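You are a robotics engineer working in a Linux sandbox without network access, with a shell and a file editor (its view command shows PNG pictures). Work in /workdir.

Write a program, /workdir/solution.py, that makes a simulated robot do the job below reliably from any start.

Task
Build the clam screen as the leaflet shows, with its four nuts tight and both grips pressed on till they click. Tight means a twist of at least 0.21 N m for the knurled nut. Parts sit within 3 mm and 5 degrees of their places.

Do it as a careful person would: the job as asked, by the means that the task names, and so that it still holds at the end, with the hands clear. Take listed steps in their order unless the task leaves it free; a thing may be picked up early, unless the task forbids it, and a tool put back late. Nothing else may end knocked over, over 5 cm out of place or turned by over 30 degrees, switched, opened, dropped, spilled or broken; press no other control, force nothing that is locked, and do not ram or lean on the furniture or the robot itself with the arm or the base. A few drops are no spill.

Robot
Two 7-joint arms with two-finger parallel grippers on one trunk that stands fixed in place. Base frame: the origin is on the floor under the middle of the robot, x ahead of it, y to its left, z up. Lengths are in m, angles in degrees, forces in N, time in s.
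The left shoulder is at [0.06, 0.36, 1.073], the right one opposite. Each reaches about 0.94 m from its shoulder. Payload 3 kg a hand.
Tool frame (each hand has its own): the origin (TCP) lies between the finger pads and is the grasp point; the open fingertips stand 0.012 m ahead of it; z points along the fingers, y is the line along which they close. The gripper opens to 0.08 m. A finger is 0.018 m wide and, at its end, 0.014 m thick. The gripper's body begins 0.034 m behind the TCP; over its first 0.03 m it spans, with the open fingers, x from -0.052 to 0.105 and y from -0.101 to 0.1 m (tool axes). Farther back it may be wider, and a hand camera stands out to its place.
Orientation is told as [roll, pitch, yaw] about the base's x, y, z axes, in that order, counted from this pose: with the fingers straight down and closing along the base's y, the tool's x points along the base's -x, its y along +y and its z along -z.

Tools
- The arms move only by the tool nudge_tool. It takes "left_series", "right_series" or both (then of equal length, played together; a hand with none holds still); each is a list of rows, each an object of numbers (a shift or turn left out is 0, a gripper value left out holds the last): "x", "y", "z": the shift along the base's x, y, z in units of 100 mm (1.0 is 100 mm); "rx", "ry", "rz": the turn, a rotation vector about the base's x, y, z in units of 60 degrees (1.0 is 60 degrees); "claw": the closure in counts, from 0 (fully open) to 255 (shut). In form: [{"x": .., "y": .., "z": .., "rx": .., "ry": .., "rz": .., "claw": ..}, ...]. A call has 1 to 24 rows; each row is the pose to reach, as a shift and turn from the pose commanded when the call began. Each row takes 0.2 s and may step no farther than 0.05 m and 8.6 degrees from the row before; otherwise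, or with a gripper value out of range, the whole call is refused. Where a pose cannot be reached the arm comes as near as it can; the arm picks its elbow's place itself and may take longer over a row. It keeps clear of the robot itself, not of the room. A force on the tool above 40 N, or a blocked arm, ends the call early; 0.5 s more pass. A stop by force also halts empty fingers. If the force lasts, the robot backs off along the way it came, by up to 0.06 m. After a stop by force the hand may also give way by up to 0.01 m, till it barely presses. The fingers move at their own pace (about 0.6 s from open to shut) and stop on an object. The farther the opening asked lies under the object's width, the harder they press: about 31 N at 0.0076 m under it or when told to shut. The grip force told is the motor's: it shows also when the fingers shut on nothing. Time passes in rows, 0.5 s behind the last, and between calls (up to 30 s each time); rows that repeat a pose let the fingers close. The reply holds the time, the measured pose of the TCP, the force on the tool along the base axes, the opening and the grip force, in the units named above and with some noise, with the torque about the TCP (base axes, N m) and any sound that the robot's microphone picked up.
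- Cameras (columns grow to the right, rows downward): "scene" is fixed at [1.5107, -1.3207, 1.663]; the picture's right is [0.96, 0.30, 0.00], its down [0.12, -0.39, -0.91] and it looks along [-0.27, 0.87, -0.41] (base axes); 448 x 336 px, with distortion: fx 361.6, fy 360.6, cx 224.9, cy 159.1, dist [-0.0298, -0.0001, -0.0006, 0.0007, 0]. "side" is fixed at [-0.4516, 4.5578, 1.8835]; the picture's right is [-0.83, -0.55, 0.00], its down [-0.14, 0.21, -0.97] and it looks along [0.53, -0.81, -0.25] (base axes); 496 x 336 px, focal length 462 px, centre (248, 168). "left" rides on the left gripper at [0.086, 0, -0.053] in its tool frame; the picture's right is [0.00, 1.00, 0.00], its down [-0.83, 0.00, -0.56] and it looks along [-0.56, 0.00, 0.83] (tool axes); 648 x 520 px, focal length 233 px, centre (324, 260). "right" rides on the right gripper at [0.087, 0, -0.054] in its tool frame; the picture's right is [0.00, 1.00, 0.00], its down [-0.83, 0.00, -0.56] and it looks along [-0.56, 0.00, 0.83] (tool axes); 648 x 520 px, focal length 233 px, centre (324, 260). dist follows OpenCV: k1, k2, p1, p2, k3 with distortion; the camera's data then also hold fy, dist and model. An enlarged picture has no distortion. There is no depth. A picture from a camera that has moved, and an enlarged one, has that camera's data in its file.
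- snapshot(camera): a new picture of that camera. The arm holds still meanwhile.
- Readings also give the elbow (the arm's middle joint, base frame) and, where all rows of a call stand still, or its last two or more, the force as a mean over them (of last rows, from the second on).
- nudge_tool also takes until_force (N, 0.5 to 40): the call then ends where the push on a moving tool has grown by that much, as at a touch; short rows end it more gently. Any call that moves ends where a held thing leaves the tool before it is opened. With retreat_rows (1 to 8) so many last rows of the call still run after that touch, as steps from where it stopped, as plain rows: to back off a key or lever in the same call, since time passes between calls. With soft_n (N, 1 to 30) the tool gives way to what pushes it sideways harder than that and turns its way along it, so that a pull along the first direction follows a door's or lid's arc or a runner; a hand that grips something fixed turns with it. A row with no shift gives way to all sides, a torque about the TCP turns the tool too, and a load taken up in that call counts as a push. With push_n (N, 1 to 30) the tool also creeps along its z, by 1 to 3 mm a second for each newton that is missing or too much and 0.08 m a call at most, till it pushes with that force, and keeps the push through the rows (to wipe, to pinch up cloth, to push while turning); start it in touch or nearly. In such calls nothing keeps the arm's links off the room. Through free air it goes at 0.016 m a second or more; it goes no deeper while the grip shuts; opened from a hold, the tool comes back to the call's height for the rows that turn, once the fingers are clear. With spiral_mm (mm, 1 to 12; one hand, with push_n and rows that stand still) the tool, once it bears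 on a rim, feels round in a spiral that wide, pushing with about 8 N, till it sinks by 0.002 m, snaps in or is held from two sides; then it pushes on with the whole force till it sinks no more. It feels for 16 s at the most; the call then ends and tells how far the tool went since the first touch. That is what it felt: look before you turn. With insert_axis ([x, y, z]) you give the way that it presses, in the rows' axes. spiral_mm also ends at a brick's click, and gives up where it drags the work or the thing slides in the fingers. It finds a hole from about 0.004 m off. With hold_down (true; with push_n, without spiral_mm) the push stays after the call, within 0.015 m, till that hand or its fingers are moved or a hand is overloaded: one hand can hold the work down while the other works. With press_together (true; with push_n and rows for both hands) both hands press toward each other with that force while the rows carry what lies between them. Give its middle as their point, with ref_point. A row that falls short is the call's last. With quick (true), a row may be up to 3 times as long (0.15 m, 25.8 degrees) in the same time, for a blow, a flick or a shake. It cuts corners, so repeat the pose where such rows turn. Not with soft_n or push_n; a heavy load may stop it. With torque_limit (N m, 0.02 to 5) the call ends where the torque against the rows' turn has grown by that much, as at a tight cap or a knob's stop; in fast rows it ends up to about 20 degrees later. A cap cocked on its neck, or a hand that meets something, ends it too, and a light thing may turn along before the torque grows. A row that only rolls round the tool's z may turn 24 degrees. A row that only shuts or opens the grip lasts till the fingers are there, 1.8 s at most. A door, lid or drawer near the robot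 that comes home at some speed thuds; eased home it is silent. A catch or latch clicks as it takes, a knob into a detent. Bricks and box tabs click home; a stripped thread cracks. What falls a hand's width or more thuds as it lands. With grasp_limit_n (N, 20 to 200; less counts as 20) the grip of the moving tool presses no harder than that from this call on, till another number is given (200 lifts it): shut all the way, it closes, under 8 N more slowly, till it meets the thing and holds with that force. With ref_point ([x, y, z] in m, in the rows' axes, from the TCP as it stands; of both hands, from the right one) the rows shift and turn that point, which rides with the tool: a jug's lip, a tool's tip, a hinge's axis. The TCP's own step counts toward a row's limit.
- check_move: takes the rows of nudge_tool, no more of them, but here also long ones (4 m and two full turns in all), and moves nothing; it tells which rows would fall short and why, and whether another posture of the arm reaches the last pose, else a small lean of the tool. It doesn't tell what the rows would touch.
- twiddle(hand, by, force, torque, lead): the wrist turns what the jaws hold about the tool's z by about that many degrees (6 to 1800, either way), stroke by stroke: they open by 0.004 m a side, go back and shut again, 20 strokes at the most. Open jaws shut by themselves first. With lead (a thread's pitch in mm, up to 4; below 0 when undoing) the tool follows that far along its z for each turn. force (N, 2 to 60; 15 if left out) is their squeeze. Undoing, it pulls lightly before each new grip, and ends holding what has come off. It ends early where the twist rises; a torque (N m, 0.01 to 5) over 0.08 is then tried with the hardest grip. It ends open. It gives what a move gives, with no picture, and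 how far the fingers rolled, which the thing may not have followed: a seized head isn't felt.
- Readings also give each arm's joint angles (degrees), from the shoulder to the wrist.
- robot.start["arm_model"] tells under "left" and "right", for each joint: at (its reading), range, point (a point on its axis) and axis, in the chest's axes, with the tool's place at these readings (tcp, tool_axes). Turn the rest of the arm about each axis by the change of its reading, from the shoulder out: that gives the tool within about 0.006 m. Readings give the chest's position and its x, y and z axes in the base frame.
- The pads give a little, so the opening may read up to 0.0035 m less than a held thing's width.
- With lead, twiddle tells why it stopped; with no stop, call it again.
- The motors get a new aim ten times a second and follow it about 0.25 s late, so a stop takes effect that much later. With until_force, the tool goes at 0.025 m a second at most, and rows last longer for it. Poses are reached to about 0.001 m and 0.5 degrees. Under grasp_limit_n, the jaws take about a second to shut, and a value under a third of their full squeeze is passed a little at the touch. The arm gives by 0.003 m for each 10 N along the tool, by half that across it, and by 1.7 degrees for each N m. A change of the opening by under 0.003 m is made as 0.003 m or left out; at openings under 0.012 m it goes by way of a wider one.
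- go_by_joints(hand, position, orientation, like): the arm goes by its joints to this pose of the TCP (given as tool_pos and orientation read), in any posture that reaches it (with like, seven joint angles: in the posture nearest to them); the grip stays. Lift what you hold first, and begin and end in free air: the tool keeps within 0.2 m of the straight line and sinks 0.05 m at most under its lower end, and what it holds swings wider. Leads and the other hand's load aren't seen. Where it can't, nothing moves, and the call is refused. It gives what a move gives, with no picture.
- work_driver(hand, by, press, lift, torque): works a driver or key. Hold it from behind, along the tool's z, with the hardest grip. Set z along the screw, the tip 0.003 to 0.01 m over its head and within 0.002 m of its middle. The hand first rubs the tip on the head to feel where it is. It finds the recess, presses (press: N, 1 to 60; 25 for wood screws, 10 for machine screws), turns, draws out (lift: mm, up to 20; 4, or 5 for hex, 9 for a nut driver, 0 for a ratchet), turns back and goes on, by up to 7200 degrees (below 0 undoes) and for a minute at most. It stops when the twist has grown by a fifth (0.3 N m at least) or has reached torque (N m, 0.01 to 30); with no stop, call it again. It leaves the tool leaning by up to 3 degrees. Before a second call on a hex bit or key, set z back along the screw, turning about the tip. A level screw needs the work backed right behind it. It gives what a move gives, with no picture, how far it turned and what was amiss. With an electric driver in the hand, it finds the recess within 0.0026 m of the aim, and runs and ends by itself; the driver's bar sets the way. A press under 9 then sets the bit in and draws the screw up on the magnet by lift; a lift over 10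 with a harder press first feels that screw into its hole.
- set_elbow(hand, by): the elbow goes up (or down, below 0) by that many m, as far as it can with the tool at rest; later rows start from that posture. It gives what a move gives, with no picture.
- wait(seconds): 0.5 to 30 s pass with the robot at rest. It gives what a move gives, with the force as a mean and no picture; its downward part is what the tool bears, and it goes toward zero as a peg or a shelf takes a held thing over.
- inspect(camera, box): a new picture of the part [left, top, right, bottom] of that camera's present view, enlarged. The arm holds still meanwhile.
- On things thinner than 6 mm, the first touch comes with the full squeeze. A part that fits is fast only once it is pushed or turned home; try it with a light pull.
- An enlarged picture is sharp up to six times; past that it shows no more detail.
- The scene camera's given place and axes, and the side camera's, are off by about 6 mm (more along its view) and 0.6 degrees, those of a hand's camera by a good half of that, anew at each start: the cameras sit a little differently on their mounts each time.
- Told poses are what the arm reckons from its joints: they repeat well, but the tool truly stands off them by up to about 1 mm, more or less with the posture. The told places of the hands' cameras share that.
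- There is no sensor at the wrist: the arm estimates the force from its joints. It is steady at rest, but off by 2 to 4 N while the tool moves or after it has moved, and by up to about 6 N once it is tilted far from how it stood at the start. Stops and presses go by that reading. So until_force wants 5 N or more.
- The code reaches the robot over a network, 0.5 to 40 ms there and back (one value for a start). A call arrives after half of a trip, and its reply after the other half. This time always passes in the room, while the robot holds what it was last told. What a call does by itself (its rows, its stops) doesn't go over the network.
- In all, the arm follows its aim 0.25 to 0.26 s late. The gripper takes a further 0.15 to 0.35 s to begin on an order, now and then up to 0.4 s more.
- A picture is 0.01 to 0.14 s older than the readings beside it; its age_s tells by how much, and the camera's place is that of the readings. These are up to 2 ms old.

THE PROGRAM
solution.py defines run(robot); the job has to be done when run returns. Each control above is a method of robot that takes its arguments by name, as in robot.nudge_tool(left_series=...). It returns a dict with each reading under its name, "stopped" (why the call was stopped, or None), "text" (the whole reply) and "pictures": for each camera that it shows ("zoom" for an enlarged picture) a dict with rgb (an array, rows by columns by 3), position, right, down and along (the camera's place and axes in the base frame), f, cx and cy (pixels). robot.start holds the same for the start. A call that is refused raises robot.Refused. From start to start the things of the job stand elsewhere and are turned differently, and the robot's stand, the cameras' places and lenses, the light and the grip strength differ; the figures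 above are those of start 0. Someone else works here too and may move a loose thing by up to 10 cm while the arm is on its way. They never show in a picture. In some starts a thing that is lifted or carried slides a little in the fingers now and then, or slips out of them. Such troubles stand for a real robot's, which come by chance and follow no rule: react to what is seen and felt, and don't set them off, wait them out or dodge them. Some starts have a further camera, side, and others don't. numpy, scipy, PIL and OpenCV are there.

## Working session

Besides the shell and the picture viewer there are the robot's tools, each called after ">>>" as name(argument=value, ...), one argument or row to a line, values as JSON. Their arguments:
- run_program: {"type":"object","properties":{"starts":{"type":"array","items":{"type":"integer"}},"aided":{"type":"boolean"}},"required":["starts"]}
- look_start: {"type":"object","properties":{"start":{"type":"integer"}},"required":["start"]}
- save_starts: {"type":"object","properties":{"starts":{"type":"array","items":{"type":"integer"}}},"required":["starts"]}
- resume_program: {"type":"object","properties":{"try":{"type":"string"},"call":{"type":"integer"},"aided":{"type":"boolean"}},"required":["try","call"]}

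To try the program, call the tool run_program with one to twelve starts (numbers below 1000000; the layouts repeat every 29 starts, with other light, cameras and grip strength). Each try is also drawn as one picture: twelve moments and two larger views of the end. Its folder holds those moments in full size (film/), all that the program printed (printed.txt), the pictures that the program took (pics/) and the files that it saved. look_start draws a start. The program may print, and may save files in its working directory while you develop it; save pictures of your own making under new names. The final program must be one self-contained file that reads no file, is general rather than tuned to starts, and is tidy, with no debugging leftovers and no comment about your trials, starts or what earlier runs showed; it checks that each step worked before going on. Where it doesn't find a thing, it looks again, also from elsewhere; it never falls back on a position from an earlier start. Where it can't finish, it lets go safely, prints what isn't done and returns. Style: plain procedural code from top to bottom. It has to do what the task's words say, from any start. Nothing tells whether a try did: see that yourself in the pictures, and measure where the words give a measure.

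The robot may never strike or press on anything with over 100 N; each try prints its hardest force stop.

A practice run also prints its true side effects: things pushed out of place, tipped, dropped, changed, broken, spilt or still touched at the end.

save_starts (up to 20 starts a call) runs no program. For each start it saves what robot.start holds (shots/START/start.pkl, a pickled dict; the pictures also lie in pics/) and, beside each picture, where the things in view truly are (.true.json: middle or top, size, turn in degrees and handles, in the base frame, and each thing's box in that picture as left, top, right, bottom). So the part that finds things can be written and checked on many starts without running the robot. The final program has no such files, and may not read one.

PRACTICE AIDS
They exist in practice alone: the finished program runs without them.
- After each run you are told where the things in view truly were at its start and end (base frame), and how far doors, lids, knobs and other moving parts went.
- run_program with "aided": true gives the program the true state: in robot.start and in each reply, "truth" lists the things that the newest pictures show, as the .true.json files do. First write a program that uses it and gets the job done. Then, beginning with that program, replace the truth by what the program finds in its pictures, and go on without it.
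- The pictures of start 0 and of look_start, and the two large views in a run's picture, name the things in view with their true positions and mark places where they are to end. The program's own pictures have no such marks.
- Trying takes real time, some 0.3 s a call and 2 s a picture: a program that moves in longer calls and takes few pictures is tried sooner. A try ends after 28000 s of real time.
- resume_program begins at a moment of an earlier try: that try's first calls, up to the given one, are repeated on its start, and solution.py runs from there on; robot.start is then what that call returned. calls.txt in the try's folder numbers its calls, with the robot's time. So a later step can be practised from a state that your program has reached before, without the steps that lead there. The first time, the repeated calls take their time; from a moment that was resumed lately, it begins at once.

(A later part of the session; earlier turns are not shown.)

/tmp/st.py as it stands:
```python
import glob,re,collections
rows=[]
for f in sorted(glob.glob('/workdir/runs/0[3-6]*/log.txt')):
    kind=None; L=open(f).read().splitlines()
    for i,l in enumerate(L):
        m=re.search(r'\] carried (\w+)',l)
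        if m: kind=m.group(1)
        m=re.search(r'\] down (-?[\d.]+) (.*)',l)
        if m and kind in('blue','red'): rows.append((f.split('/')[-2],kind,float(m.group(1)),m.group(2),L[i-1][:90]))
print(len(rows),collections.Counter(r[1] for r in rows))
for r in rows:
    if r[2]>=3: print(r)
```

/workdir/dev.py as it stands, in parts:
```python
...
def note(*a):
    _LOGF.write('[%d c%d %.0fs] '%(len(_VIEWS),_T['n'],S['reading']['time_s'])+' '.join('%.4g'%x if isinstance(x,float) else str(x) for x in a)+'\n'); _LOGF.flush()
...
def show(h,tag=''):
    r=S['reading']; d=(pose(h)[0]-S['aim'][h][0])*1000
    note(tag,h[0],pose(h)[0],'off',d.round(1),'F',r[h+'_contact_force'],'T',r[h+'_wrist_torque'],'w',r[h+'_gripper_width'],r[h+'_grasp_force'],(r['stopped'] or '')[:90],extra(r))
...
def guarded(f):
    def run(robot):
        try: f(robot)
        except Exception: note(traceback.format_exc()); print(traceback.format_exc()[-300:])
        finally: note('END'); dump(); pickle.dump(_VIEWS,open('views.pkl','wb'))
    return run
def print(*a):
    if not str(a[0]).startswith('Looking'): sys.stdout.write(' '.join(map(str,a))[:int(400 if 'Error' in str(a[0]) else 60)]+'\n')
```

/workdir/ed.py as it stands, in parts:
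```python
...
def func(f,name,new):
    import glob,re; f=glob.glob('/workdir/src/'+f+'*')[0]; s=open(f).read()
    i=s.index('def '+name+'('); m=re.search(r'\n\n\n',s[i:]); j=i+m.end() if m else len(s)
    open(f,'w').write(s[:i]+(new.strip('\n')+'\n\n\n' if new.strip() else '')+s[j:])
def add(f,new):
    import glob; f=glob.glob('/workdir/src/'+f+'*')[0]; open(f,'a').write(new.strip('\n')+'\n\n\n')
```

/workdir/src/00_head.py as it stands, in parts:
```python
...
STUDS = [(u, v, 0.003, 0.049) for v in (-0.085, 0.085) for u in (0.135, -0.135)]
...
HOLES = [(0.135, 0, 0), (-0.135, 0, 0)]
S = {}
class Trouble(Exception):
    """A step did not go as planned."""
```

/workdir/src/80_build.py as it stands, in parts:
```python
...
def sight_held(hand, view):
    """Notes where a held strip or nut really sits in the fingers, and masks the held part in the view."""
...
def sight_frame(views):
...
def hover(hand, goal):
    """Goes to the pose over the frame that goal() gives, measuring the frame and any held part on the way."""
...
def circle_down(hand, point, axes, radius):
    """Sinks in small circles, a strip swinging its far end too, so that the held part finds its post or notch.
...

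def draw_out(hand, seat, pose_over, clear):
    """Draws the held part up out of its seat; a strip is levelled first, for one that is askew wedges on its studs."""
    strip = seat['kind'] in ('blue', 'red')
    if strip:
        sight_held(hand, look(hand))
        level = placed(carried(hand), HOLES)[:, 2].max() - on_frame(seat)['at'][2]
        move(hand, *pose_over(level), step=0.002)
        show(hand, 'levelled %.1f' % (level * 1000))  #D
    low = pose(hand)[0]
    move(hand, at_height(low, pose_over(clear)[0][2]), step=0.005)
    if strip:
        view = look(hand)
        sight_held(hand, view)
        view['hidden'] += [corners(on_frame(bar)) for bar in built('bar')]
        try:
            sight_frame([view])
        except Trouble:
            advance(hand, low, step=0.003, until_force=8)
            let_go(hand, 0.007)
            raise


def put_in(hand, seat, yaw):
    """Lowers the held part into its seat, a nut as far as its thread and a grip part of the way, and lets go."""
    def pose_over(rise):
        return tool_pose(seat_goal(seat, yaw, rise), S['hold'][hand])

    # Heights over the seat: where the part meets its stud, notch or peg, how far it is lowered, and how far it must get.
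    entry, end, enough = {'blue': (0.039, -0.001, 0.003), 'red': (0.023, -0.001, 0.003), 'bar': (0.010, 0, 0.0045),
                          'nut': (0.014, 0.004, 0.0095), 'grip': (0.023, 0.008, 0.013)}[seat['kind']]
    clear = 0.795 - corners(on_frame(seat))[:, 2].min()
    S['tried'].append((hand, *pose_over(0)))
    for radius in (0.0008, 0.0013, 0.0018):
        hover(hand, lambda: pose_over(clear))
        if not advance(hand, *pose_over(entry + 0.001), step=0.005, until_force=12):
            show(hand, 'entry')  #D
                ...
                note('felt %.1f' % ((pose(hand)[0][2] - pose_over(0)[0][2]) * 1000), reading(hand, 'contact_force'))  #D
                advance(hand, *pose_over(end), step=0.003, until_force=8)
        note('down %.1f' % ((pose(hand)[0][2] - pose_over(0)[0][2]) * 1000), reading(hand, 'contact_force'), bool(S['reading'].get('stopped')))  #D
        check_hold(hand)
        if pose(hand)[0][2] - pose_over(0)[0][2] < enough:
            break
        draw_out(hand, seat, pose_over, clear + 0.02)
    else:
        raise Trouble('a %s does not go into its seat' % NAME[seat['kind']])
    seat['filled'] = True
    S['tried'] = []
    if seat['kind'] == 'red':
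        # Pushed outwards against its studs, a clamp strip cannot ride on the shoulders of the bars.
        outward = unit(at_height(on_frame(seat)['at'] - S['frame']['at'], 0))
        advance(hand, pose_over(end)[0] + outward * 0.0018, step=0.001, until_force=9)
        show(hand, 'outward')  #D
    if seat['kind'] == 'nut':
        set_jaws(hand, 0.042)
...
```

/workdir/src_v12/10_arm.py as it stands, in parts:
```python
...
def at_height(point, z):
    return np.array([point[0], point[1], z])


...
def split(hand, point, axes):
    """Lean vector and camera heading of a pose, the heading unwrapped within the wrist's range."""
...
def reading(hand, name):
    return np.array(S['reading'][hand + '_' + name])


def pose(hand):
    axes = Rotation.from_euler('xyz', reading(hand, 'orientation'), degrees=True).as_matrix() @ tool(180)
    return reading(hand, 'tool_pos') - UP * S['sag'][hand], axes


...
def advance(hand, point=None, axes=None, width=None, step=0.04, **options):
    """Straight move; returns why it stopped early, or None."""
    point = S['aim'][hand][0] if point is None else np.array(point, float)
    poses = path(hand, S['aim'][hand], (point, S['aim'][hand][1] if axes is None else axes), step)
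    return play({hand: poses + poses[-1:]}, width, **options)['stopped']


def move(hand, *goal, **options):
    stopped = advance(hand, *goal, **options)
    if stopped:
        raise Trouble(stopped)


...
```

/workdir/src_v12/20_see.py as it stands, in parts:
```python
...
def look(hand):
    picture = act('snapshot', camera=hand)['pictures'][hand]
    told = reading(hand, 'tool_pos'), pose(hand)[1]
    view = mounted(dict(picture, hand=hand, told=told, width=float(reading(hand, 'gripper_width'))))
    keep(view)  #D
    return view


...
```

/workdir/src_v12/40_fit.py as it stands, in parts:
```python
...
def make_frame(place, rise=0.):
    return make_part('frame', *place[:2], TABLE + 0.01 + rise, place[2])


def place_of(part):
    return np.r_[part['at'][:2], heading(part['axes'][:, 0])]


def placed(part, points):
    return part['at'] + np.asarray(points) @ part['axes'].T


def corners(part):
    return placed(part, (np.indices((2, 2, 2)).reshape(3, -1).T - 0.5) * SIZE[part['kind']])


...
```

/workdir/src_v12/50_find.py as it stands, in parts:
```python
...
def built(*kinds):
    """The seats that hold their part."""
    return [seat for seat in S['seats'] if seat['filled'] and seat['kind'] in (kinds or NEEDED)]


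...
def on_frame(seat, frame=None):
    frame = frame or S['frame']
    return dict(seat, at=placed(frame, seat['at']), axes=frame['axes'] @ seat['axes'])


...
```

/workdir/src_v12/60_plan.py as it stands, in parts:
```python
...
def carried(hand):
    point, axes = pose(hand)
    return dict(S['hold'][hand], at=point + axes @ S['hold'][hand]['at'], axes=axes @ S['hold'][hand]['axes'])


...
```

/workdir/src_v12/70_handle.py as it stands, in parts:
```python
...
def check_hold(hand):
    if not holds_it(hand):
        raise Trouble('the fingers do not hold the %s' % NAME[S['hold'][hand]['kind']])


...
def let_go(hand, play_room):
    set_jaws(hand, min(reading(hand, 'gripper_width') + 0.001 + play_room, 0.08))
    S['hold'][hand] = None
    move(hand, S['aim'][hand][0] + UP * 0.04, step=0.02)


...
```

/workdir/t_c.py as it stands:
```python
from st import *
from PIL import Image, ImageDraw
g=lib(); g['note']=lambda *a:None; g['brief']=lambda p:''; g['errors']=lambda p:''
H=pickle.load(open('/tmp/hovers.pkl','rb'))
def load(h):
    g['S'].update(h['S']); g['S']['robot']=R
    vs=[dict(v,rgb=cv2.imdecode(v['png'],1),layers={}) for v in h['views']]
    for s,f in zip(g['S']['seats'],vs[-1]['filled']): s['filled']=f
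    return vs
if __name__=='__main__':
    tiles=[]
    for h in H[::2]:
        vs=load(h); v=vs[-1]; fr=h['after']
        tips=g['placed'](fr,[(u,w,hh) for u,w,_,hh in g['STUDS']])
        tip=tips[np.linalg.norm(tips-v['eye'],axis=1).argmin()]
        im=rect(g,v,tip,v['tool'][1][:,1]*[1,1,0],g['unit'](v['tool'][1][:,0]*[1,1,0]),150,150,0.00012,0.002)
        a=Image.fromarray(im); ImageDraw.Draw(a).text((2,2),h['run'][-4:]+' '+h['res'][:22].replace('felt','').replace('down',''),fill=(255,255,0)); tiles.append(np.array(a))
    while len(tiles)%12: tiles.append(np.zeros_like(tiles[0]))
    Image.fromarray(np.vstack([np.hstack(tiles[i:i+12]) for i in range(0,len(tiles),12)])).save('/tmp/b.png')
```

```bash
cd /workdir && tail -n 24 runs/064_start1411/calls.txt | tr '\n' ';'; echo; cat $(ls -d runs/*_start1411 | tail -1)/log.txt | cut -c1-250
```

```text
199 418.3 s nudge_tool;200 420.0 s nudge_tool;201 423.3 s nudge_tool;202 423.3 s snapshot;203 424.9 s nudge_tool;204 424.9 s snapshot;205 425.9 s nudge_tool;206 427.4 s nudge_tool;207 430.4 s nudge_tool;208 433.3 s nudge_tool;209 436.2 s nudge_tool;210 439.1 s nudge_tool;211 442.0 s nudge_tool;212 444.9 s nudge_tool;213 447.9 s nudge_tool;214 449.6 s nudge_tool;215 449.6 s snapshot;216 449.7 s snapshot;217 450.9 s nudge_tool;218 454.0 s nudge_tool;219 454.0 s snapshot;220 458.8 s nudge_tool;221 460.5 s nudge_tool;222 461.8 s nudge_tool;
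[1 c1 450s] held blue [ 0.5486 -0.0608  0.7623] y90.63 t1.9 seen 0.78 miss 0.65 shift [-0.94 -1.71  3.8 ] [-0.01  3.49  0.07]
[1 c1 450s] carried blue E1,1,-3 y0 t4 w 0.0218 34.6
[2 c2 450s] held blue [ 0.5486 -0.0608  0.7619] y90.61 t2.0 seen 0.75 miss 0.81 shift [ 0.05 -0.03  0.39] [0.   0.16 0.02]
[2 c2 450s] carried blue E1,1,-3 y0 t4 w 0.0218 34.6
[3 c3 450s] start [('screen frame', [0.635, -0.059, 0.749], -89.0, 0), ('notched strip', [0.55, -0.06, 0.759], 91.0, 4), ('notched strip', [0.72, -0.058, 0.748], -90.0, 0)]
[3 c4 452s] pressed 2.5 l [ 0.5498 -0.0106  0.7574] off [-0.3 -1.1  3.5] F [-0.9, 0.4, 0.7] T [-0.37, 0.13, 0.03] w 0.0218 34.7  
[4 c5 452s] now [('screen frame', [0.635, -0.06, 0.749], -89.0, 0), ('notched strip', [0.551, -0.061, 0.749], 91.0, 0), ('notched strip', [0.72, -0.058, 0.748], -89.0, 0)]
[4 c6 453s] pressed 2.5 l [ 0.5498 -0.0106  0.7574] off [-0.3 -1.1  3.5] F [-1.0, 0.5, 1.0] T [-0.33, 0.14, 0.08] w 0.0218 35  
[5 c7 453s] now [('screen frame', [0.635, -0.06, 0.749], -89.0, 0), ('notched strip', [0.551, -0.061, 0.749], 91.0, 0), ('notched strip', [0.72, -0.058, 0.748], -89.0, 0)]
[5 c7 453s] END
```

```bash
cd /workdir && cat > t_f.py <<'P'
from t_c import *
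res={'blue':[],'red':[]}
for h in H:
    vs=load(h); v=vs[-1]; g['S']['frame']=h['after']; g['sight_stud'](v)
    before=g['make_frame'](g['place_of'](g['S']['frame']))
    p,a=v['tool']; hold=v['held']
    part=dict(hold,at=p+a@hold['at'],axes=a@hold['axes'])
    v['hidden']=[g['corners'](part)]+[g['corners'](g['on_frame'](s)) for s in g['built']('bar')]
    f=g['fit']([v],before,0.005,(0.00002,0.01),g['frame_rims'](),0.0015)
    res[h['kind']].append((round(f['seen'],2),round(g['apart'](f,before)*1000,1),h['run']))
for k,r in res.items(): print(k,sorted(r)[:6],sorted(r,key=lambda x:-x[1])[:3])
P
python3 t_f.py
```

```text
blue [(0.83, np.float64(1.4), '051_start672'), (0.92, np.float64(2.0), '055_start688'), (0.94, np.float64(0.3), '051_start683'), (0.94, np.float64(0.7), '055_start693'), (0.94, np.float64(1.1), '055_start691'), (0.94, np.float64(1.3), '047_start671')] [(0.95, np.float64(4.4), '062_start1411'), (1.0, np.float64(3.4), '062_start1411'), (1.0, np.float64(2.8), '055_start684')]
red [(0.64, np.float64(1.0), '059_start687'), (0.64, np.float64(1.8), '047_start668'), (0.65, np.float64(0.9), '055_start689'), (0.65, np.float64(1.7), '055_start685'), (0.67, np.float64(1.0), '059_start689'), (0.67, np.float64(1.1), '059_start692')] [(0.68, np.float64(4.0), '059_start911'), (0.91, np.float64(3.4), '055_start694'), (0.97, np.float64(3.3), '060_start690')]
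```

```bash
cd /workdir && python3 - <<'P'
from ed import *
func('80','draw_out','''
def higher_end(hand, seat):
    """How far the higher end of the held strip is seen to be above its seat."""
    sight_held(hand, look(hand))
    return placed(carried(hand), HOLES)[:, 2].max() - on_frame(seat)['at'][2]


def draw_off(hand, level, height):
    """Levels the held strip and draws it off its studs; if the frame comes along, sets both down again."""
    move(hand, *level, step=0.002)
    show(hand, 'levelled')  #D
    move(hand, at_height(level[0], height), step=0.005)
    view = look(hand)
    sight_held(hand, view)
    view['hidden'] += [corners(on_frame(bar)) for bar in built('bar')]
    try:
        sight_frame([view])
    except Trouble:
        advance(hand, level[0], step=0.003, until_force=20)
        let_go(hand, 0.007)
        raise
''')
s=open('src/80_build.py').read()
i=s.index("    # Heights over the seat: where"); j=s.index("    else:\n        raise Trouble('a %s does not go into its seat'")
s=s[:i]+'''    def is_down():
        check_hold(hand)
        note('down %.1f' % ((pose(hand)[0][2] - pose_over(0)[0][2]) * 1000), reading(hand, 'contact_force'), bool(S['reading'].get('stopped')))  #D
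        return pose(hand)[0][2] - pose_over(0)[0][2] < enough

    # Heights over the seat: where the part meets its stud, notch or peg, how far it is lowered, and how far it must get.
    entry, end, enough = {'blue': (0.039, -0.001, 0.003), 'red': (0.023, -0.001, 0.003), 'bar': (0.010, 0, 0.0045),
                          'nut': (0.014, 0.004, 0.0095), 'grip': (0.023, 0.008, 0.013)}[seat['kind']]
    clear = 0.795 - corners(on_frame(seat))[:, 2].min()
    strip = seat['kind'] in ('blue', 'red')
    S['tried'].append((hand, *pose_over(0)))
    for radius in (0.0008, 0.0013, 0.0018):
        hover(hand, lambda: pose_over(clear))
        start = pose_over(entry + 0.001)
        if not advance(hand, *start, step=0.005, until_force=12) and circle_down(hand, *start, radius):
            advance(hand, *pose_over(end), step=0.003, until_force=8)
        if strip and not is_down() and higher_end(hand, seat) < entry - 0.006:
            # A strip that is on both its studs but askew binds on them; a firm push levels it.
            advance(hand, *pose_over(end - 0.003), step=0.003, until_force=20)
        if is_down():
            break
        if strip:
            draw_off(hand, pose_over(higher_end(hand, seat)), pose_over(clear + 0.02)[0][2])
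        else:
            move(hand, at_height(pose(hand)[0], pose_over(clear + 0.02)[0][2]), step=0.005)
'''+s[j:]
open('src/80_build.py','w').write(s)
P
cat > e20.py <<'P'
# natural runs up to the clamp strips; per start, the first attempt of each strip is aimed off at one or both ends
import random
_sight_stud=sight_stud
_B={'done':set(),'rng':None}
def sight_stud(view):
    _sight_stud(view)
    n=len(built())
    if BIAS and n not in _B['done']:
        _B['done'].add(n)
        if _B['rng'] is None: _B['rng']=random.Random(int(S['frame']['at'][0]*1e6))
        r=_B['rng']; size=r.choice((-1,1))*r.uniform(0.0022,0.0045)
        near,far=r.choice(((size,0),(0,size),(size,size),(0,size*1.5)))
        f=S['frame']; tips=placed(f,[(u,v,t) for u,v,_,t in STUDS]); k=np.linalg.norm(tips-view['eye'],axis=1).argmin()
        sg=np.sign(STUDS[k][0]); x,y,yaw=place_of(f); c=f['at']+f['axes'][:,1]*(near+far)/2
        S['frame']=make_frame((c[0],c[1],yaw+sg*np.degrees((near-far)/0.27))); _B['true']=f
        note('BIASED %s near %.1f far %.1f'%(S['hold'][view['hand']]['kind'],near*1000,far*1000))
def tr(tag):
    note(tag, [(t['name'][:7],t['centre'],t['yaw'],t['tilt']) for t in _T['truth'] if t['name']=='screen frame' or t['name'].endswith('strip') and np.linalg.norm(t['centre']-S['frame']['at'])<0.13])
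_draw_off=draw_off
def draw_off(*a):
    tr('before')
    try: _draw_off(*a)
    finally: tr('after')
_fasten=fasten
def fasten(seat):
    _fasten(seat); tr('fastened')
    if len(built(LAST))==2 and all(s['fast'] for s in built(LAST)): raise KeyError('enough')
run=guarded(run)
P
echo "BIAS,LAST=True,'red'" > p20.py; ./fin.sh; ./mk.sh e20.py p20.py
```

```text
unused []
shadows sight_stud {'disc'}
2049 lines, longest 130
```

>>> run_program(
  starts=[1411,684,686,688,690,692,694,660],
  aided=true,
)

```text
start 1411: the program ran to its end; ended at 856 s after 497 calls; force stops 0; side effects: none; picture: runs/066_start1411/film.png
truly, at the start (base frame, m): screen frame middle [0.784, -0.124, 0.749], turned -94.0 degrees; notched strip middle [0.73, 0.129, 0.74], turned 0.0 degrees; clamp strip middle [0.73, 0.183, 0.736], turned 0.0 degrees; notched strip middle [0.73, 0.237, 0.74], turned 0.0 degrees; clamp strip middle [0.738, 0.333, 0.732], turned 168.0 degrees; screen bar middle [0.589, -0.405, 0.738], turned 1.0 degrees; screen bar middle [0.632, -0.404, 0.738], turned 1.0 degrees; screen bar middle [0.675, -0.403, 0.738], turned 1.0 degrees; screen bar middle [0.718, -0.402, 0.738], turned 1.0 degrees; screen bar middle [0.761, -0.401, 0.738], turned 1.0 degrees; screen bar middle [0.804, -0.4, 0.738], turned 1.0 degrees; screen bar middle [0.849, -0.399, 0.738], turned -179.0 degrees; hand grip middle [0.833, 0.073, 0.732], turned -3.0 degrees; hand grip middle [0.625, -0.117, 0.732], turned -87.0 degrees; knurled nut middle [0.617, 0.074, 0.729], turned -150.0 degrees; knurled nut middle [0.639, 0.005, 0.729], turned -149.0 degrees
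truly, at the end (base frame, m): screen frame middle [0.631, -0.059, 0.749], turned -90.0 degrees; notched strip middle [0.546, -0.06, 0.748], turned -90.0 degrees; clamp strip middle [0.546, -0.06, 0.76], turned -90.0 degrees; notched strip middle [0.717, -0.059, 0.748], turned -90.0 degrees; clamp strip middle [0.717, -0.058, 0.76], turned 90.0 degrees; screen bar middle [0.632, -0.059, 0.752], turned -90.0 degrees; screen bar middle [0.633, -0.158, 0.752], turned -90.0 degrees; screen bar middle [0.632, -0.125, 0.752], turned -90.0 degrees; screen bar middle [0.632, -0.092, 0.752], turned -90.0 degrees; screen bar middle [0.631, -0.026, 0.752], turned -90.0 degrees; screen bar middle [0.631, 0.007, 0.752], turned -90.0 degrees; screen bar middle [0.631, 0.039, 0.752], turned -90.0 degrees; hand grip middle [0.664, -0.617, 0.732], turned -110.0 degrees; knurled nut middle [0.627, 0.421, 0.729], turned 82.0 degrees; knurled nut middle [0.616, -0.548, 0.729], turned -11.0 degrees; knurled nut middle [0.585, -0.606, 0.734], turned -161.0 degrees
 2042, in work_on
    fasten(seat)
    ~~~~~~^^^^^^
  File "solution.py", line 2175, in fasten
    if len(built(LAST))==2 and all(s['fast'] for s in built(LAST)): raise KeyError('enough')
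                                                                    ^^^^^^^^^^^^^^^^^^^^^^^^
KeyError: 'enough'

start 684: the program ran to its end; ended at 719 s after 416 calls; force stops 0; side effects: cs nut2 on the floor; picture: runs/066_start684/film.png
truly, at the start (base frame, m): screen frame middle [0.792, -0.122, 0.749], turned -69.0 degrees; notched strip middle [0.764, 0.136, 0.74], turned 0.0 degrees; clamp strip middle [0.764, 0.19, 0.736], turned 0.0 degrees; notched strip middle [0.764, 0.244, 0.74], turned 0.0 degrees; clamp strip middle [0.762, 0.339, 0.731], turned -14.0 degrees; screen bar middle [0.608, -0.45, 0.738], turned 7.0 degrees; screen bar middle [0.65, -0.444, 0.738], turned 7.0 degrees; screen bar middle [0.693, -0.439, 0.738], turned 7.0 degrees; screen bar middle [0.736, -0.433, 0.738], turned 7.0 degrees; screen bar middle [0.778, -0.428, 0.738], turned 7.0 degrees; screen bar middle [0.821, -0.422, 0.738], turned 7.0 degrees; screen bar middle [0.865, -0.417, 0.738], turned -173.0 degrees; hand grip middle [0.751, 0.081, 0.732], turned 174.0 degrees; hand grip middle [0.526, -0.344, 0.732], turned -14.0 degrees; knurled nut middle [0.588, 0.01, 0.729], turned -44.0 degrees; knurled nut middle [0.604, -0.202, 0.729], turned 38.0 degrees
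truly, at the end (base frame, m): screen frame middle [0.63, -0.06, 0.749], turned -90.0 degrees; notched strip middle [0.544, -0.061, 0.748], turned 90.0 degrees; clamp strip middle [0.544, -0.061, 0.76], turned -90.0 degrees; notched strip middle [0.715, -0.06, 0.748], turned -89.0 degrees; clamp strip middle [0.716, -0.059, 0.76], turned -90.0 degrees; screen bar middle [0.63, -0.061, 0.752], turned -90.0 degrees; screen bar middle [0.631, -0.16, 0.752], turned -90.0 degrees; screen bar middle [0.63, -0.127, 0.752], turned -90.0 degrees; screen bar middle [0.631, -0.094, 0.752], turned -90.0 degrees; screen bar middle [0.631, -0.028, 0.752], turned -90.0 degrees; screen bar middle [0.629, 0.005, 0.752], turned 90.0 degrees; screen bar middle [0.628, 0.038, 0.752], turned 90.0 degrees; hand grip middle [0.774, 0.417, 0.732], turned 85.0 degrees; hand grip middle [0.526, -0.344, 0.732], turned -14.0 degrees; knurled nut middle [0.637, 0.432, 0.729], turned -172.0 degrees; knurled nut middle [0.576, -0.579, 0.729], turned 15.0 degrees
 2042, in work_on
    fasten(seat)
    ~~~~~~^^^^^^
  File "solution.py", line 2175, in fasten
    if len(built(LAST))==2 and all(s['fast'] for s in built(LAST)): raise KeyError('enough')
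                                                                    ^^^^^^^^^^^^^^^^^^^^^^^^
KeyError: 'enough'

start 686: the program ran to its end; ended at 762 s after 445 calls; force stops 0; side effects: none; picture: runs/066_start686/film.png
truly, at the start (base frame, m): screen frame middle [0.784, -0.124, 0.749], turned -94.0 degrees; notched strip middle [0.73, 0.129, 0.74], turned 0.0 degrees; clamp strip middle [0.73, 0.183, 0.736], turned 0.0 degrees; notched strip middle [0.73, 0.237, 0.74], turned 0.0 degrees; clamp strip middle [0.738, 0.334, 0.732], turned 168.0 degrees; screen bar middle [0.59, -0.405, 0.738], turned 1.0 degrees; screen bar middle [0.633, -0.404, 0.738], turned 1.0 degrees; screen bar middle [0.676, -0.403, 0.738], turned 1.0 degrees; screen bar middle [0.719, -0.402, 0.738], turned 1.0 degrees; screen bar middle [0.762, -0.401, 0.738], turned 1.0 degrees; screen bar middle [0.805, -0.4, 0.738], turned 1.0 degrees; screen bar middle [0.849, -0.399, 0.738], turned -179.0 degrees; hand grip middle [0.833, 0.073, 0.732], turned -3.0 degrees; hand grip middle [0.625, -0.117, 0.732], turned -87.0 degrees; knurled nut middle [0.617, 0.074, 0.729], turned -150.0 degrees; knurled nut middle [0.639, 0.005, 0.729], turned -149.0 degrees
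truly, at the end (base frame, m): screen frame middle [0.632, -0.063, 0.749], turned -89.0 degrees; notched strip middle [0.546, -0.064, 0.748], turned -89.0 degrees; clamp strip middle [0.546, -0.064, 0.76], turned -89.0 degrees; notched strip middle [0.717, -0.062, 0.748], turned -90.0 degrees; clamp strip middle [0.718, -0.062, 0.76], turned 91.0 degrees; screen bar middle [0.632, -0.063, 0.752], turned -89.0 degrees; screen bar middle [0.633, -0.161, 0.752], turned -89.0 degrees; screen bar middle [0.632, -0.129, 0.752], turned -89.0 degrees; screen bar middle [0.632, -0.096, 0.752], turned -89.0 degrees; screen bar middle [0.632, -0.03, 0.752], turned -89.0 degrees; screen bar middle [0.632, 0.003, 0.752], turned -89.0 degrees; screen bar middle [0.631, 0.036, 0.752], turned -89.0 degrees; hand grip middle [0.73, 0.411, 0.732], turned -80.0 degrees; hand grip middle [0.666, -0.606, 0.732], turned -102.0 degrees; knurled nut middle [0.64, 0.417, 0.729], turned -15.0 degrees; knurled nut middle [0.608, -0.55, 0.729], turned -15.0 degrees
 2042, in work_on
    fasten(seat)
    ~~~~~~^^^^^^
  File "solution.py", line 2175, in fasten
    if len(built(LAST))==2 and all(s['fast'] for s in built(LAST)): raise KeyError('enough')
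                                                                    ^^^^^^^^^^^^^^^^^^^^^^^^
KeyError: 'enough'

start 688: the program ran to its end; ended at 651 s after 391 calls; force stops 0; side effects: none; picture: runs/066_start688/film.png
truly, at the start (base frame, m): screen frame middle [0.77, -0.05, 0.749], turned -90.0 degrees; notched strip middle [0.762, 0.168, 0.74], turned -12.0 degrees; clamp strip middle [0.773, 0.221, 0.736], turned -12.0 degrees; notched strip middle [0.785, 0.274, 0.74], turned -12.0 degrees; clamp strip middle [0.684, 0.419, 0.724], turned 5.0 degrees; screen bar middle [0.637, -0.394, 0.738], turned 2.0 degrees; screen bar middle [0.68, -0.393, 0.738], turned 2.0 degrees; screen bar middle [0.723, -0.392, 0.738], turned 2.0 degrees; screen bar middle [0.766, -0.39, 0.738], turned 2.0 degrees; screen bar middle [0.809, -0.389, 0.738], turned 2.0 degrees; screen bar middle [0.852, -0.388, 0.738], turned 2.0 degrees; screen bar middle [0.896, -0.386, 0.738], turned -178.0 degrees; hand grip middle [0.584, 0.031, 0.732], turned 5.0 degrees; hand grip middle [0.827, -0.251, 0.732], turned -14.0 degrees; knurled nut middle [0.573, 0.194, 0.729], turned -178.0 degrees; knurled nut middle [0.552, 0.083, 0.729], turned -96.0 degrees
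truly, at the end (base frame, m): screen frame middle [0.639, -0.031, 0.749], turned -90.0 degrees; notched strip middle [0.553, -0.031, 0.748], turned 90.0 degrees; clamp strip middle [0.725, -0.03, 0.76], turned -90.0 degrees; notched strip middle [0.724, -0.031, 0.748], turned -90.0 degrees; clamp strip middle [0.553, -0.031, 0.76], turned -90.0 degrees; screen bar middle [0.64, -0.064, 0.752], turned -90.0 degrees; screen bar middle [0.64, -0.13, 0.752], turned -90.0 degrees; screen bar middle [0.639, -0.097, 0.752], turned -90.0 degrees; screen bar middle [0.639, -0.031, 0.752], turned -90.0 degrees; screen bar middle [0.638, 0.002, 0.752], turned -90.0 degrees; screen bar middle [0.637, 0.035, 0.752], turned 90.0 degrees; screen bar middle [0.64, 0.068, 0.752], turned -90.0 degrees; hand grip middle [0.661, 0.49, 0.732], turned -69.0 degrees; hand grip middle [0.827, -0.251, 0.732], turned -14.0 degrees; knurled nut middle [0.573, 0.194, 0.729], turned -178.0 degrees; knurled nut middle [0.596, -0.524, 0.729], turned -52.0 degrees
 2042, in work_on
    fasten(seat)
    ~~~~~~^^^^^^
  File "solution.py", line 2175, in fasten
    if len(built(LAST))==2 and all(s['fast'] for s in built(LAST)): raise KeyError('enough')
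                                                                    ^^^^^^^^^^^^^^^^^^^^^^^^
KeyError: 'enough'

start 690: the program ran to its end; ended at 698 s after 408 calls; force stops 0; side effects: none; picture: runs/066_start690/film.png
truly, at the start (base frame, m): screen frame middle [0.806, -0.03, 0.749], turned -101.0 degrees; notched strip middle [0.746, 0.217, 0.74], turned -16.0 degrees; clamp strip middle [0.761, 0.269, 0.736], turned -16.0 degrees; notched strip middle [0.775, 0.321, 0.74], turned -16.0 degrees; clamp strip middle [0.748, 0.434, 0.727], turned 146.0 degrees; screen bar middle [0.631, -0.364, 0.738], turned -1.0 degrees; screen bar middle [0.674, -0.364, 0.738], turned -1.0 degrees; screen bar middle [0.717, -0.365, 0.738], turned -1.0 degrees; screen bar middle [0.76, -0.366, 0.738], turned -1.0 degrees; screen bar middle [0.803, -0.366, 0.738], turned -1.0 degrees; screen bar middle [0.846, -0.367, 0.738], turned -1.0 degrees; screen bar middle [0.89, -0.368, 0.738], turned 179.0 degrees; hand grip middle [0.629, 0.133, 0.732], turned -5.0 degrees; hand grip middle [0.603, 0.103, 0.732], turned 3.0 degrees; knurled nut middle [0.616, 0.047, 0.729], turned 22.0 degrees; knurled nut middle [0.613, -0.091, 0.729], turned 176.0 degrees
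truly, at the end (base frame, m): screen frame middle [0.652, 0.02, 0.749], turned -99.0 degrees; notched strip middle [0.737, 0.007, 0.748], turned -99.0 degrees; clamp strip middle [0.567, 0.032, 0.76], turned -99.0 degrees; notched strip middle [0.568, 0.032, 0.748], turned -99.0 degrees; clamp strip middle [0.736, 0.007, 0.76], turned 81.0 degrees; screen bar middle [0.648, -0.013, 0.752], turned -99.0 degrees; screen bar middle [0.637, -0.078, 0.752], turned -98.0 degrees; screen bar middle [0.642, -0.046, 0.752], turned 82.0 degrees; screen bar middle [0.652, 0.02, 0.752], turned 82.0 degrees; screen bar middle [0.657, 0.052, 0.752], turned -98.0 degrees; screen bar middle [0.662, 0.085, 0.752], turned -99.0 degrees; screen bar middle [0.667, 0.118, 0.752], turned -98.0 degrees; hand grip middle [0.612, 0.432, 0.732], turned -53.0 degrees; hand grip middle [0.699, -0.522, 0.732], turned 66.0 degrees; knurled nut middle [0.563, -0.205, 0.729], turned -52.0 degrees; knurled nut middle [0.646, -0.217, 0.729], turned 34.0 degrees
 2042, in work_on
    fasten(seat)
    ~~~~~~^^^^^^
  File "solution.py", line 2175, in fasten
    if len(built(LAST))==2 and all(s['fast'] for s in built(LAST)): raise KeyError('enough')
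                                                                    ^^^^^^^^^^^^^^^^^^^^^^^^
KeyError: 'enough'

start 692: the program ran to its end; ended at 729 s after 416 calls; force stops 0; side effects: none; picture: runs/066_start692/film.png
truly, at the start (base frame, m): screen frame middle [0.809, -0.054, 0.749], turned -75.0 degrees; notched strip middle [0.778, 0.192, 0.738], turned 3.0 degrees; clamp strip middle [0.806, 0.411, 0.724], turned 174.0 degrees; notched strip middle [0.688, 0.271, 0.74], turned -179.0 degrees; clamp strip middle [0.714, 0.32, 0.736], turned -4.0 degrees; screen bar middle [0.577, -0.417, 0.738], turned 6.0 degrees; screen bar middle [0.62, -0.413, 0.738], turned 6.0 degrees; screen bar middle [0.663, -0.408, 0.738], turned 6.0 degrees; screen bar middle [0.705, -0.404, 0.738], turned 6.0 degrees; screen bar middle [0.748, -0.4, 0.738], turned 6.0 degrees; screen bar middle [0.791, -0.395, 0.738], turned 6.0 degrees; screen bar middle [0.835, -0.39, 0.738], turned -174.0 degrees; hand grip middle [0.583, -0.212, 0.732], turned -163.0 degrees; hand grip middle [0.622, -0.021, 0.732], turned -129.0 degrees; knurled nut middle [0.63, 0.045, 0.729], turned -100.0 degrees; knurled nut middle [0.552, -0.08, 0.729], turned -140.0 degrees
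truly, at the end (base frame, m): screen frame middle [0.639, -0.039, 0.749], turned -88.0 degrees; notched strip middle [0.554, -0.043, 0.748], turned 93.0 degrees; clamp strip middle [0.553, -0.042, 0.76], turned 93.0 degrees; notched strip middle [0.724, -0.035, 0.748], turned 93.0 degrees; clamp strip middle [0.725, -0.035, 0.76], turned -87.0 degrees; screen bar middle [0.64, -0.039, 0.752], turned -87.0 degrees; screen bar middle [0.644, -0.138, 0.752], turned -87.0 degrees; screen bar middle [0.643, -0.105, 0.752], turned -87.0 degrees; screen bar middle [0.641, -0.072, 0.752], turned -87.0 degrees; screen bar middle [0.638, -0.006, 0.752], turned -87.0 degrees; screen bar middle [0.636, 0.027, 0.752], turned -87.0 degrees; screen bar middle [0.634, 0.06, 0.752], turned -87.0 degrees; hand grip middle [0.699, -0.569, 0.732], turned -68.0 degrees; knurled nut middle [0.605, -0.271, 0.729], turned -122.0 degrees; knurled nut middle [0.612, -0.559, 0.729], turned -103.0 degrees; bar cradle middle [0.705, -0.404, 0.729], turned -84.0 degrees
 2042, in work_on
    fasten(seat)
    ~~~~~~^^^^^^
  File "solution.py", line 2175, in fasten
    if len(built(LAST))==2 and all(s['fast'] for s in built(LAST)): raise KeyError('enough')
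                                                                    ^^^^^^^^^^^^^^^^^^^^^^^^
KeyError: 'enough'

start 694: the program ran to its end; ended at 742 s after 417 calls; force stops 0; side effects: none; picture: runs/066_start694/film.png
truly, at the start (base frame, m): screen frame middle [0.805, -0.067, 0.749], turned 84.0 degrees; notched strip middle [0.774, 0.156, 0.74], turned 10.0 degrees; clamp strip middle [0.764, 0.21, 0.736], turned 10.0 degrees; notched strip middle [0.797, 0.263, 0.736], turned -168.0 degrees; clamp strip middle [0.719, 0.378, 0.731], turned -24.0 degrees; screen bar middle [0.663, -0.444, 0.738], turned -2.0 degrees; screen bar middle [0.706, -0.445, 0.738], turned -2.0 degrees; screen bar middle [0.749, -0.447, 0.738], turned -2.0 degrees; screen bar middle [0.792, -0.448, 0.738], turned -2.0 degrees; screen bar middle [0.835, -0.449, 0.738], turned -2.0 degrees; screen bar middle [0.878, -0.45, 0.738], turned -2.0 degrees; screen bar middle [0.922, -0.452, 0.738], turned 178.0 degrees; hand grip middle [0.571, 0.001, 0.732], turned 44.0 degrees; hand grip middle [0.64, -0.053, 0.732], turned -24.0 degrees; knurled nut middle [0.619, -0.188, 0.729], turned 62.0 degrees; knurled nut middle [0.634, -0.111, 0.729], turned -90.0 degrees
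truly, at the end (base frame, m): screen frame middle [0.626, -0.062, 0.749], turned 89.0 degrees; notched strip middle [0.712, -0.064, 0.748], turned -91.0 degrees; clamp strip middle [0.54, -0.061, 0.76], turned -91.0 degrees; notched strip middle [0.541, -0.06, 0.748], turned -92.0 degrees; clamp strip middle [0.712, -0.065, 0.76], turned -91.0 degrees; screen bar middle [0.625, -0.095, 0.752], turned -92.0 degrees; screen bar middle [0.624, -0.161, 0.752], turned -92.0 degrees; screen bar middle [0.625, -0.128, 0.752], turned -92.0 degrees; screen bar middle [0.626, -0.062, 0.752], turned 89.0 degrees; screen bar middle [0.626, -0.029, 0.752], turned -92.0 degrees; screen bar middle [0.629, 0.004, 0.752], turned 88.0 degrees; screen bar middle [0.629, 0.037, 0.752], turned -91.0 degrees; hand grip middle [0.661, -0.606, 0.732], turned -29.0 degrees; knurled nut middle [0.659, -0.277, 0.729], turned -64.0 degrees; knurled nut middle [0.584, 0.234, 0.729], turned -148.0 degrees; knurled nut middle [0.604, -0.312, 0.729], turned 25.0 degrees
 2042, in work_on
    fasten(seat)
    ~~~~~~^^^^^^
  File "solution.py", line 2175, in fasten
    if len(built(LAST))==2 and all(s['fast'] for s in built(LAST)): raise KeyError('enough')
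                                                                    ^^^^^^^^^^^^^^^^^^^^^^^^
KeyError: 'enough'

start 660: the program ran to its end; ended at 650 s after 390 calls; force stops 0; side effects: none; picture: runs/066_start660/film.png
truly, at the start (base frame, m): screen frame middle [0.795, -0.079, 0.749], turned -99.0 degrees; notched strip middle [0.73, 0.129, 0.74], turned 0.0 degrees; clamp strip middle [0.781, 0.187, 0.733], turned 175.0 degrees; notched strip middle [0.732, 0.342, 0.728], turned 176.0 degrees; clamp strip middle [0.789, 0.26, 0.733], turned -3.0 degrees; screen bar middle [0.619, -0.45, 0.738], turned 2.0 degrees; screen bar middle [0.662, -0.448, 0.738], turned 2.0 degrees; screen bar middle [0.705, -0.446, 0.738], turned 2.0 degrees; screen bar middle [0.748, -0.444, 0.738], turned 2.0 degrees; screen bar middle [0.791, -0.443, 0.738], turned 2.0 degrees; screen bar middle [0.834, -0.441, 0.738], turned 2.0 degrees; screen bar middle [0.878, -0.439, 0.738], turned -178.0 degrees; hand grip middle [0.621, 0.01, 0.732], turned -140.0 degrees; hand grip middle [0.688, -0.278, 0.732], turned 150.0 degrees; knurled nut middle [0.622, -0.052, 0.729], turned -117.0 degrees; knurled nut middle [0.586, -0.278, 0.729], turned -137.0 degrees
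truly, at the end (base frame, m): screen frame middle [0.628, -0.061, 0.749], turned -89.0 degrees; notched strip middle [0.542, -0.062, 0.748], turned 91.0 degrees; clamp strip middle [0.713, -0.06, 0.76], turned 91.0 degrees; notched strip middle [0.712, -0.059, 0.748], turned 91.0 degrees; clamp strip middle [0.542, -0.063, 0.76], turned 91.0 degrees; screen bar middle [0.626, -0.093, 0.752], turned -89.0 degrees; screen bar middle [0.628, -0.159, 0.752], turned -89.0 degrees; screen bar middle [0.628, -0.126, 0.752], turned -89.0 degrees; screen bar middle [0.626, -0.06, 0.752], turned -89.0 degrees; screen bar middle [0.627, -0.028, 0.752], turned 91.0 degrees; screen bar middle [0.627, 0.006, 0.752], turned 91.0 degrees; screen bar middle [0.626, 0.039, 0.752], turned -89.0 degrees; hand grip middle [0.71, 0.42, 0.732], turned -47.0 degrees; hand grip middle [0.688, -0.278, 0.732], turned 150.0 degrees; knurled nut middle [0.56, 0.195, 0.729], turned -90.0 degrees; knurled nut middle [0.586, -0.278, 0.729], turned -137.0 degrees
 2042, in work_on
    fasten(seat)
    ~~~~~~^^^^^^
  File "solution.py", line 2175, in fasten
    if len(built(LAST))==2 and all(s['fast'] for s in built(LAST)): raise KeyError('enough')
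                                                                    ^^^^^^^^^^^^^^^^^^^^^^^^
KeyError: 'enough'
```

```bash
cd /workdir && python3 - <<'P'
import glob,re
for f in sorted(glob.glob('runs/066_*/log.txt')):
    out='';kind=None
    for l in open(f):
        if not l.startswith('['): continue
        b=l.split('] ',1)[1].strip()
        m=re.match(r'carried (\w+)',b)
        if m: kind=m.group(1)
        if b.startswith('BIASED'): out+='\n   '+b[7:]+':'
        elif b.startswith('stud'): last=b.split()[1]; out+=' | s'+last
        elif b.startswith('stage'): v=[float(x) for x in re.search(r'lag \[(.*?)\]',b).group(1).split()]; out+=' (%.1f %.1f%s)'%(*v,'!' if b.endswith('True') else '')
        elif b.startswith('down') and kind in('blue','red'):
            d=' d'+b.split()[1]
            if not out.endswith(d): out+=d
        elif b.startswith(('before','after')): out+=' '+b[0]+str([(t[3]) for t in eval(b.split(' ',1)[1])])
        elif b.startswith('levelled'): out+=' F'+re.search(r'F \[.*?, .*?, (.*?)\]',b).group(1)
        elif 'TROUBLE' in b or b.startswith('!!') or 'trouble' in b.lower(): out+=' <<'+b[:80]+'>>'
    print(f.split('/')[1],out)
P
grep -n -i -B6 -A6 'left the\|heard' runs/066_start684/log.txt | grep -v ' lie \|seated' | cut -c1-230 | head -40
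```

```text
066_start1411  <<!! nudge_tool stopped in row 6 (right hand): the held thing left the tool; the c>> <<TROUBLE stopped in row 6 (right hand): the held thing left the tool; the command>> | s1.00
   blue near -3.9 far 0.0: (1.3 0.3) (2.0 1.5) d34.4 d34.9 b[0, 2] F-3.4 a[0, 1] | s1.00 (-0.2 -0.2) (0.1 -1.3) (0.6 0.1) (0.3 -1.1) d-0.3 <<!! nudge_tool stopped in row 3 (left hand): the held thing left the tool; the co>> <<TROUBLE stopped in row 3 (left hand): the held thing left the tool; the commande>> | s0.12
   blue near 0.0 far 6.1: (2.6 2.1) d38.8 d37.8 b[0, 0, 0] F-3.1 a[0, 1, 0] | s0.25 (0.8 2.2) d38.1 b[0, 0, 0] F-2.6 a[0, 0, 0] | s0.35 (-0.1 0.9) (-0.5 0.0) (-0.4 0.5) (-0.1 1.3) d-0.2 | s1.00
   red near -4.2 far 0.0: (2.0 1.0) d22.0 d22.3 b[0, 0, 0, 0] F-2.4 a[0, 0, 0, 1] | s1.00 (0.5 -0.5) (-0.3 -2.1) (-0.4 -0.9) (-0.7 -1.6) d-0.2 | s0.92
   red near 3.7 far 0.0: (2.9 1.5) d22.4 d22.8 b[0, 0, 0, 0, 0] F-2.3 a[0, 0, 0, 0, 0] | s1.00 (-0.9 1.5) (-0.4 0.1) (-0.6 1.2) (-1.1 0.3) d-0.0
066_start660  | s1.00
   blue near 0.0 far 3.5: (-0.2 -0.2) (0.0 -1.4) (0.3 -0.2) (-0.6 -0.2) d-0.5 | s0.98
   blue near 3.1 far 3.1: (2.2 2.7) d38.6 b[0, 0, 0] F-0.2 a[0, 0, 0] | s0.99 (-0.3 0.2) (-0.2 -0.7) (0.0 0.0) (0.1 -0.4) d-0.2 | s1.00
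   red near 3.2 far 0.0: (2.1 1.1) d22.0 d22.2 b[0, 0, 0, 0] F1.0 a[0, 0, 0, 0] | s0.90 (0.5 0.1) (0.8 -0.6) (-0.1 0.4) (0.5 -0.0) d-0.2 | s0.46
   red near 0.0 far 4.9: (0.6 2.5) d21.1 b[0, 0, 0, 0, 1] F0.6 a[0, 0, 0, 0, 0] | s0.54 (-0.3 0.2) (-0.4 -0.4) (-0.3 -0.8) (-0.3 -0.8) d-0.0
066_start684  <<!! nudge_tool heard: thud>> <<!! nudge_tool stopped in row 5 (right hand): the held thing left the tool; the c>> <<TROUBLE stopped in row 5 (right hand): the held thing left the tool; the command>> <<!! wait heard: thud>> | s1.00
   blue near 4.4 far 4.4: (1.5 1.1) (4.5 5.0) d37.7 b[0, 0] F-2.3 a[0, 0] | s1.00 (-0.0 -0.0) (0.8 -0.2) (1.0 1.0) (0.0 -0.9) d-0.8 | s1.00
   blue near 0.0 far 3.3: (0.6 -0.4) (-0.3 1.6) (-0.5 -1.0) (0.2 -0.7) d-0.3 | s0.79
   red near -2.8 far 0.0: (0.7 -0.3) (0.9 -0.9) (1.4 -0.5) (4.1 3.6) d14.7 d15.5 b[0, 0, 0, 5] F-1.0 a[0, 0, 0, 2] | s0.29 (-0.3 -1.7) (-0.7 -0.7) (-0.7 -1.2) (-0.1 -1.0) d1.4 | s0.85
   red near 0.0 far 5.6: (1.6 2.1) d22.5 b[0, 0, 0, 0, 0] F-1.7 a[0, 0, 0, 0, 0] | s0.75 (0.4 0.9) (-0.9 0.0) (0.5 0.5) (0.0 1.0) d0.9
066_start686  | s1.00
   blue near 0.0 far 5.2: (-0.9 0.0) (-0.1 2.3) d34.4 d34.6 b[0, 1] F-2.4 a[0, 0] | s1.00 (0.1 -0.3) (0.4 0.4) (-0.2 0.3) (0.2 -0.3) d-0.5 | s0.30
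   blue near -4.0 far -4.0: (0.8 -0.6) (2.4 -0.9) d34.9 d34.6 b[0, 1, 0] F-1.7 a[0, 1, 0] | s0.21 (0.2 0.2) (-0.6 0.3) (0.0 1.0) (-0.6 -0.6) d-0.5 | s1.00
   red near 2.3 far 0.0: (1.8 -0.5) d21.6 b[0, 0, 0, 0] F0.3 a[0, 0, 0, 0] | s0.99 (0.7 0.3) (0.1 -0.4) (-0.1 -1.5) (-0.5 0.5) d-0.7 | s0.97
   red near -4.1 far -4.1: (1.9 1.9) d22.3 b[0, 0, 0, 0, 0] F2.5 a[0, 0, 0, 0, 0] | s0.99 (0.8 -0.2) (0.1 1.5) (0.2 1.2) (-0.2 0.2) d1.5
066_start688  | s0.75
   blue near 0.0 far 6.7: (1.8 2.7) d38.2 d37.9 b[0, 0] F-1.5 a[0, 0] | s1.00 (0.2 -1.2) (0.2 -0.8) (0.1 0.1) (-0.0 -0.5) d-0.6 | s1.00
   blue near 2.6 far 2.6: (2.8 3.7) d38.7 d38.6 b[0, 0, 0] F-1.8 a[0, 0, 0] | s0.97 (0.1 -0.3) (-0.0 -0.0) (-0.2 0.3) (-0.7 -1.2) d-0.4 | s1.00
   red near 0.0 far -3.4: (0.3 -0.1) (-0.7 -0.7) (-0.3 0.2) (-0.2 -0.2) d-0.4 | s0.20
   red near 0.0 far -3.7: (2.2 3.1) d22.0 d22.2 b[0, 0, 0, 0, 0] F0.0 a[0, 0, 0, 0, 0] | s0.24 (-0.0 0.9) (-0.2 0.3) (-0.6 0.4) (-1.1 -0.7) d-0.3
066_start690  | s1.00
   blue near 0.0 far -3.2: (-0.2 0.7) (-1.5 -0.6) (-0.3 -0.3) (-0.7 0.3) d0.2 | s1.00
   blue near 0.0 far 5.1: (-0.4 1.5) (-0.6 1.8) (-0.9 2.8) d29.6 b[0, 0, 3] F-1.0 a[0, 0, 1] | s0.83 (-0.7 -0.2) (0.1 -0.9) (-0.3 0.2) (-0.2 -0.2) d-0.1 | s1.00
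   red near -3.7 far 0.0: (1.1 0.1) (0.4 -0.1) (2.3 1.4) d15.3 d16.0 b[0, 0, 0, 5] F-0.6 a[0, 0, 0, 1] | s0.79 (0.6 0.6) (0.4 -1.4) (0.5 0.0) (0.1 -1.4) d0.4 | s0.89
   red near 3.7 far 3.7: (2.8 2.8) d23.2 d23.4 b[0, 0, 0, 0, 0] F-0.5 a[0, 0, 0, 0, 0] | s1.00 (-0.3 0.2) (-0.6 0.3) (-0.1 0.4) (-1.0 1.3) d-0.1
066_start692  | s1.00
   blue near 0.0 far -3.3: (-0.3 0.6) (-0.3 1.1) (-0.1 0.4) (-0.3 -0.3) d-0.3 | s1.00
   blue near 0.0 far -3.7: (0.3 1.7) (-1.1 1.7) (0.5 2.9) d30.7 b[0, 2, 0] F-0.9 a[0, 4, 0] | s1.00 (0.4 0.4) (-0.2 -0.7) (0.2 0.7) (-0.6 -0.6) d-0.6 | s0.83
   red near 0.0 far 2.2: (1.3 0.9) (0.4 0.9) (1.1 0.6) (-0.2 -0.2) d0.1 | s1.00
   red near 0.0 far 4.5: (-0.8 1.6) (0.2 0.2) (0.7 2.1) d14.7 b[0, 0, 2, 0, 0] F-0.5 a[0, 0, 1, 0, 0] | s0.98 (-0.3 1.6) (-0.4 1.0) (-0.5 -0.0) (-0.8 0.6) d-0.4
066_start694  | s0.68
   blue near 0.0 far 2.9: (0.7 1.2) (-0.8 -1.8) (-0.1 1.3) (-0.6 -0.6) d-0.8 | s1.00
   blue near -3.2 far -3.2: (1.2 1.7) (4.9 4.9) d37.8 d38.3 b[0, 0, 0] F0.0 a[0, 0, 1] | s1.00 (0.1 -0.3) (-0.4 -0.9) (0.1 -0.4) (-0.2 -0.7) d-0.8 | s1.00
   red near -3.0 far 0.0: (1.4 1.4) (4.6 4.1) d21.2 d21.3 b[0, 0, 0, 1] F0.0 a[0, 0, 0, 1] | s1.00 (-0.5 -0.5) (-1.2 0.2) (-1.1 0.8) (0.1 0.5) d-0.9 | s0.92
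   red near 0.0 far -3.3: (0.3 -0.1) (-0.4 -0.5) (-0.1 -0.1) (-0.4 -0.4) d-0.3
21-[21 c58 116s] gripped l [0.588  0.0087 0.7345] off [ 0.4 -0.2  0. ] F [0.8, 0.1, 1.8] T [-0.09, 0.09, 0.03] w 0.0268 30.8  
22-[21 c62 126s] set l [0.6368 0.4319 0.7352] off [ 0.8 -0.1  0.2] F [-0.4, -1.0, -0.3] T [0.09, -0.06, 0.11] w 0.0268 30.9  
23-[21 c64 128s] shift right 10.66 nut [ 0.576 -0.578  0.729] y-67.90 t0.0 nut
25-[23 c69 138s] take right nut [ 0.5719 -0.1238  0.729 ] y-0.00 t0.0 seen 0.81 miss 0.00 -> nut [ 0.5719 -0.1228  0.729 ] y-0.00 t0.0 seen 0.98 miss 0.71 X hold [0.     0.     0.0055] 0.042 1.719
26-[23 c72 145s] gripped r [ 0.5718 -0.1228  0.7346] off [-0.1  0.   0.1] F [0.0, -1.4, 0.2] T [0.16, 0.09, 0.09] w 0.0274 31.3  
27:[23 c74 148s] !! nudge_tool heard: thud
28:[23 c74 148s] !! nudge_tool stopped in row 5 (right hand): the held thing left the tool; the commanded pose is now the measured one
29:[23 c74 148s] TROUBLE stopped in row 5 (right hand): the held thing left the tool; the commanded pose is now the measured one travel < carry < set_down < shift_part < bring_frame < work_on < build
30:[23 c75 149s] !! wait heard: thud
```

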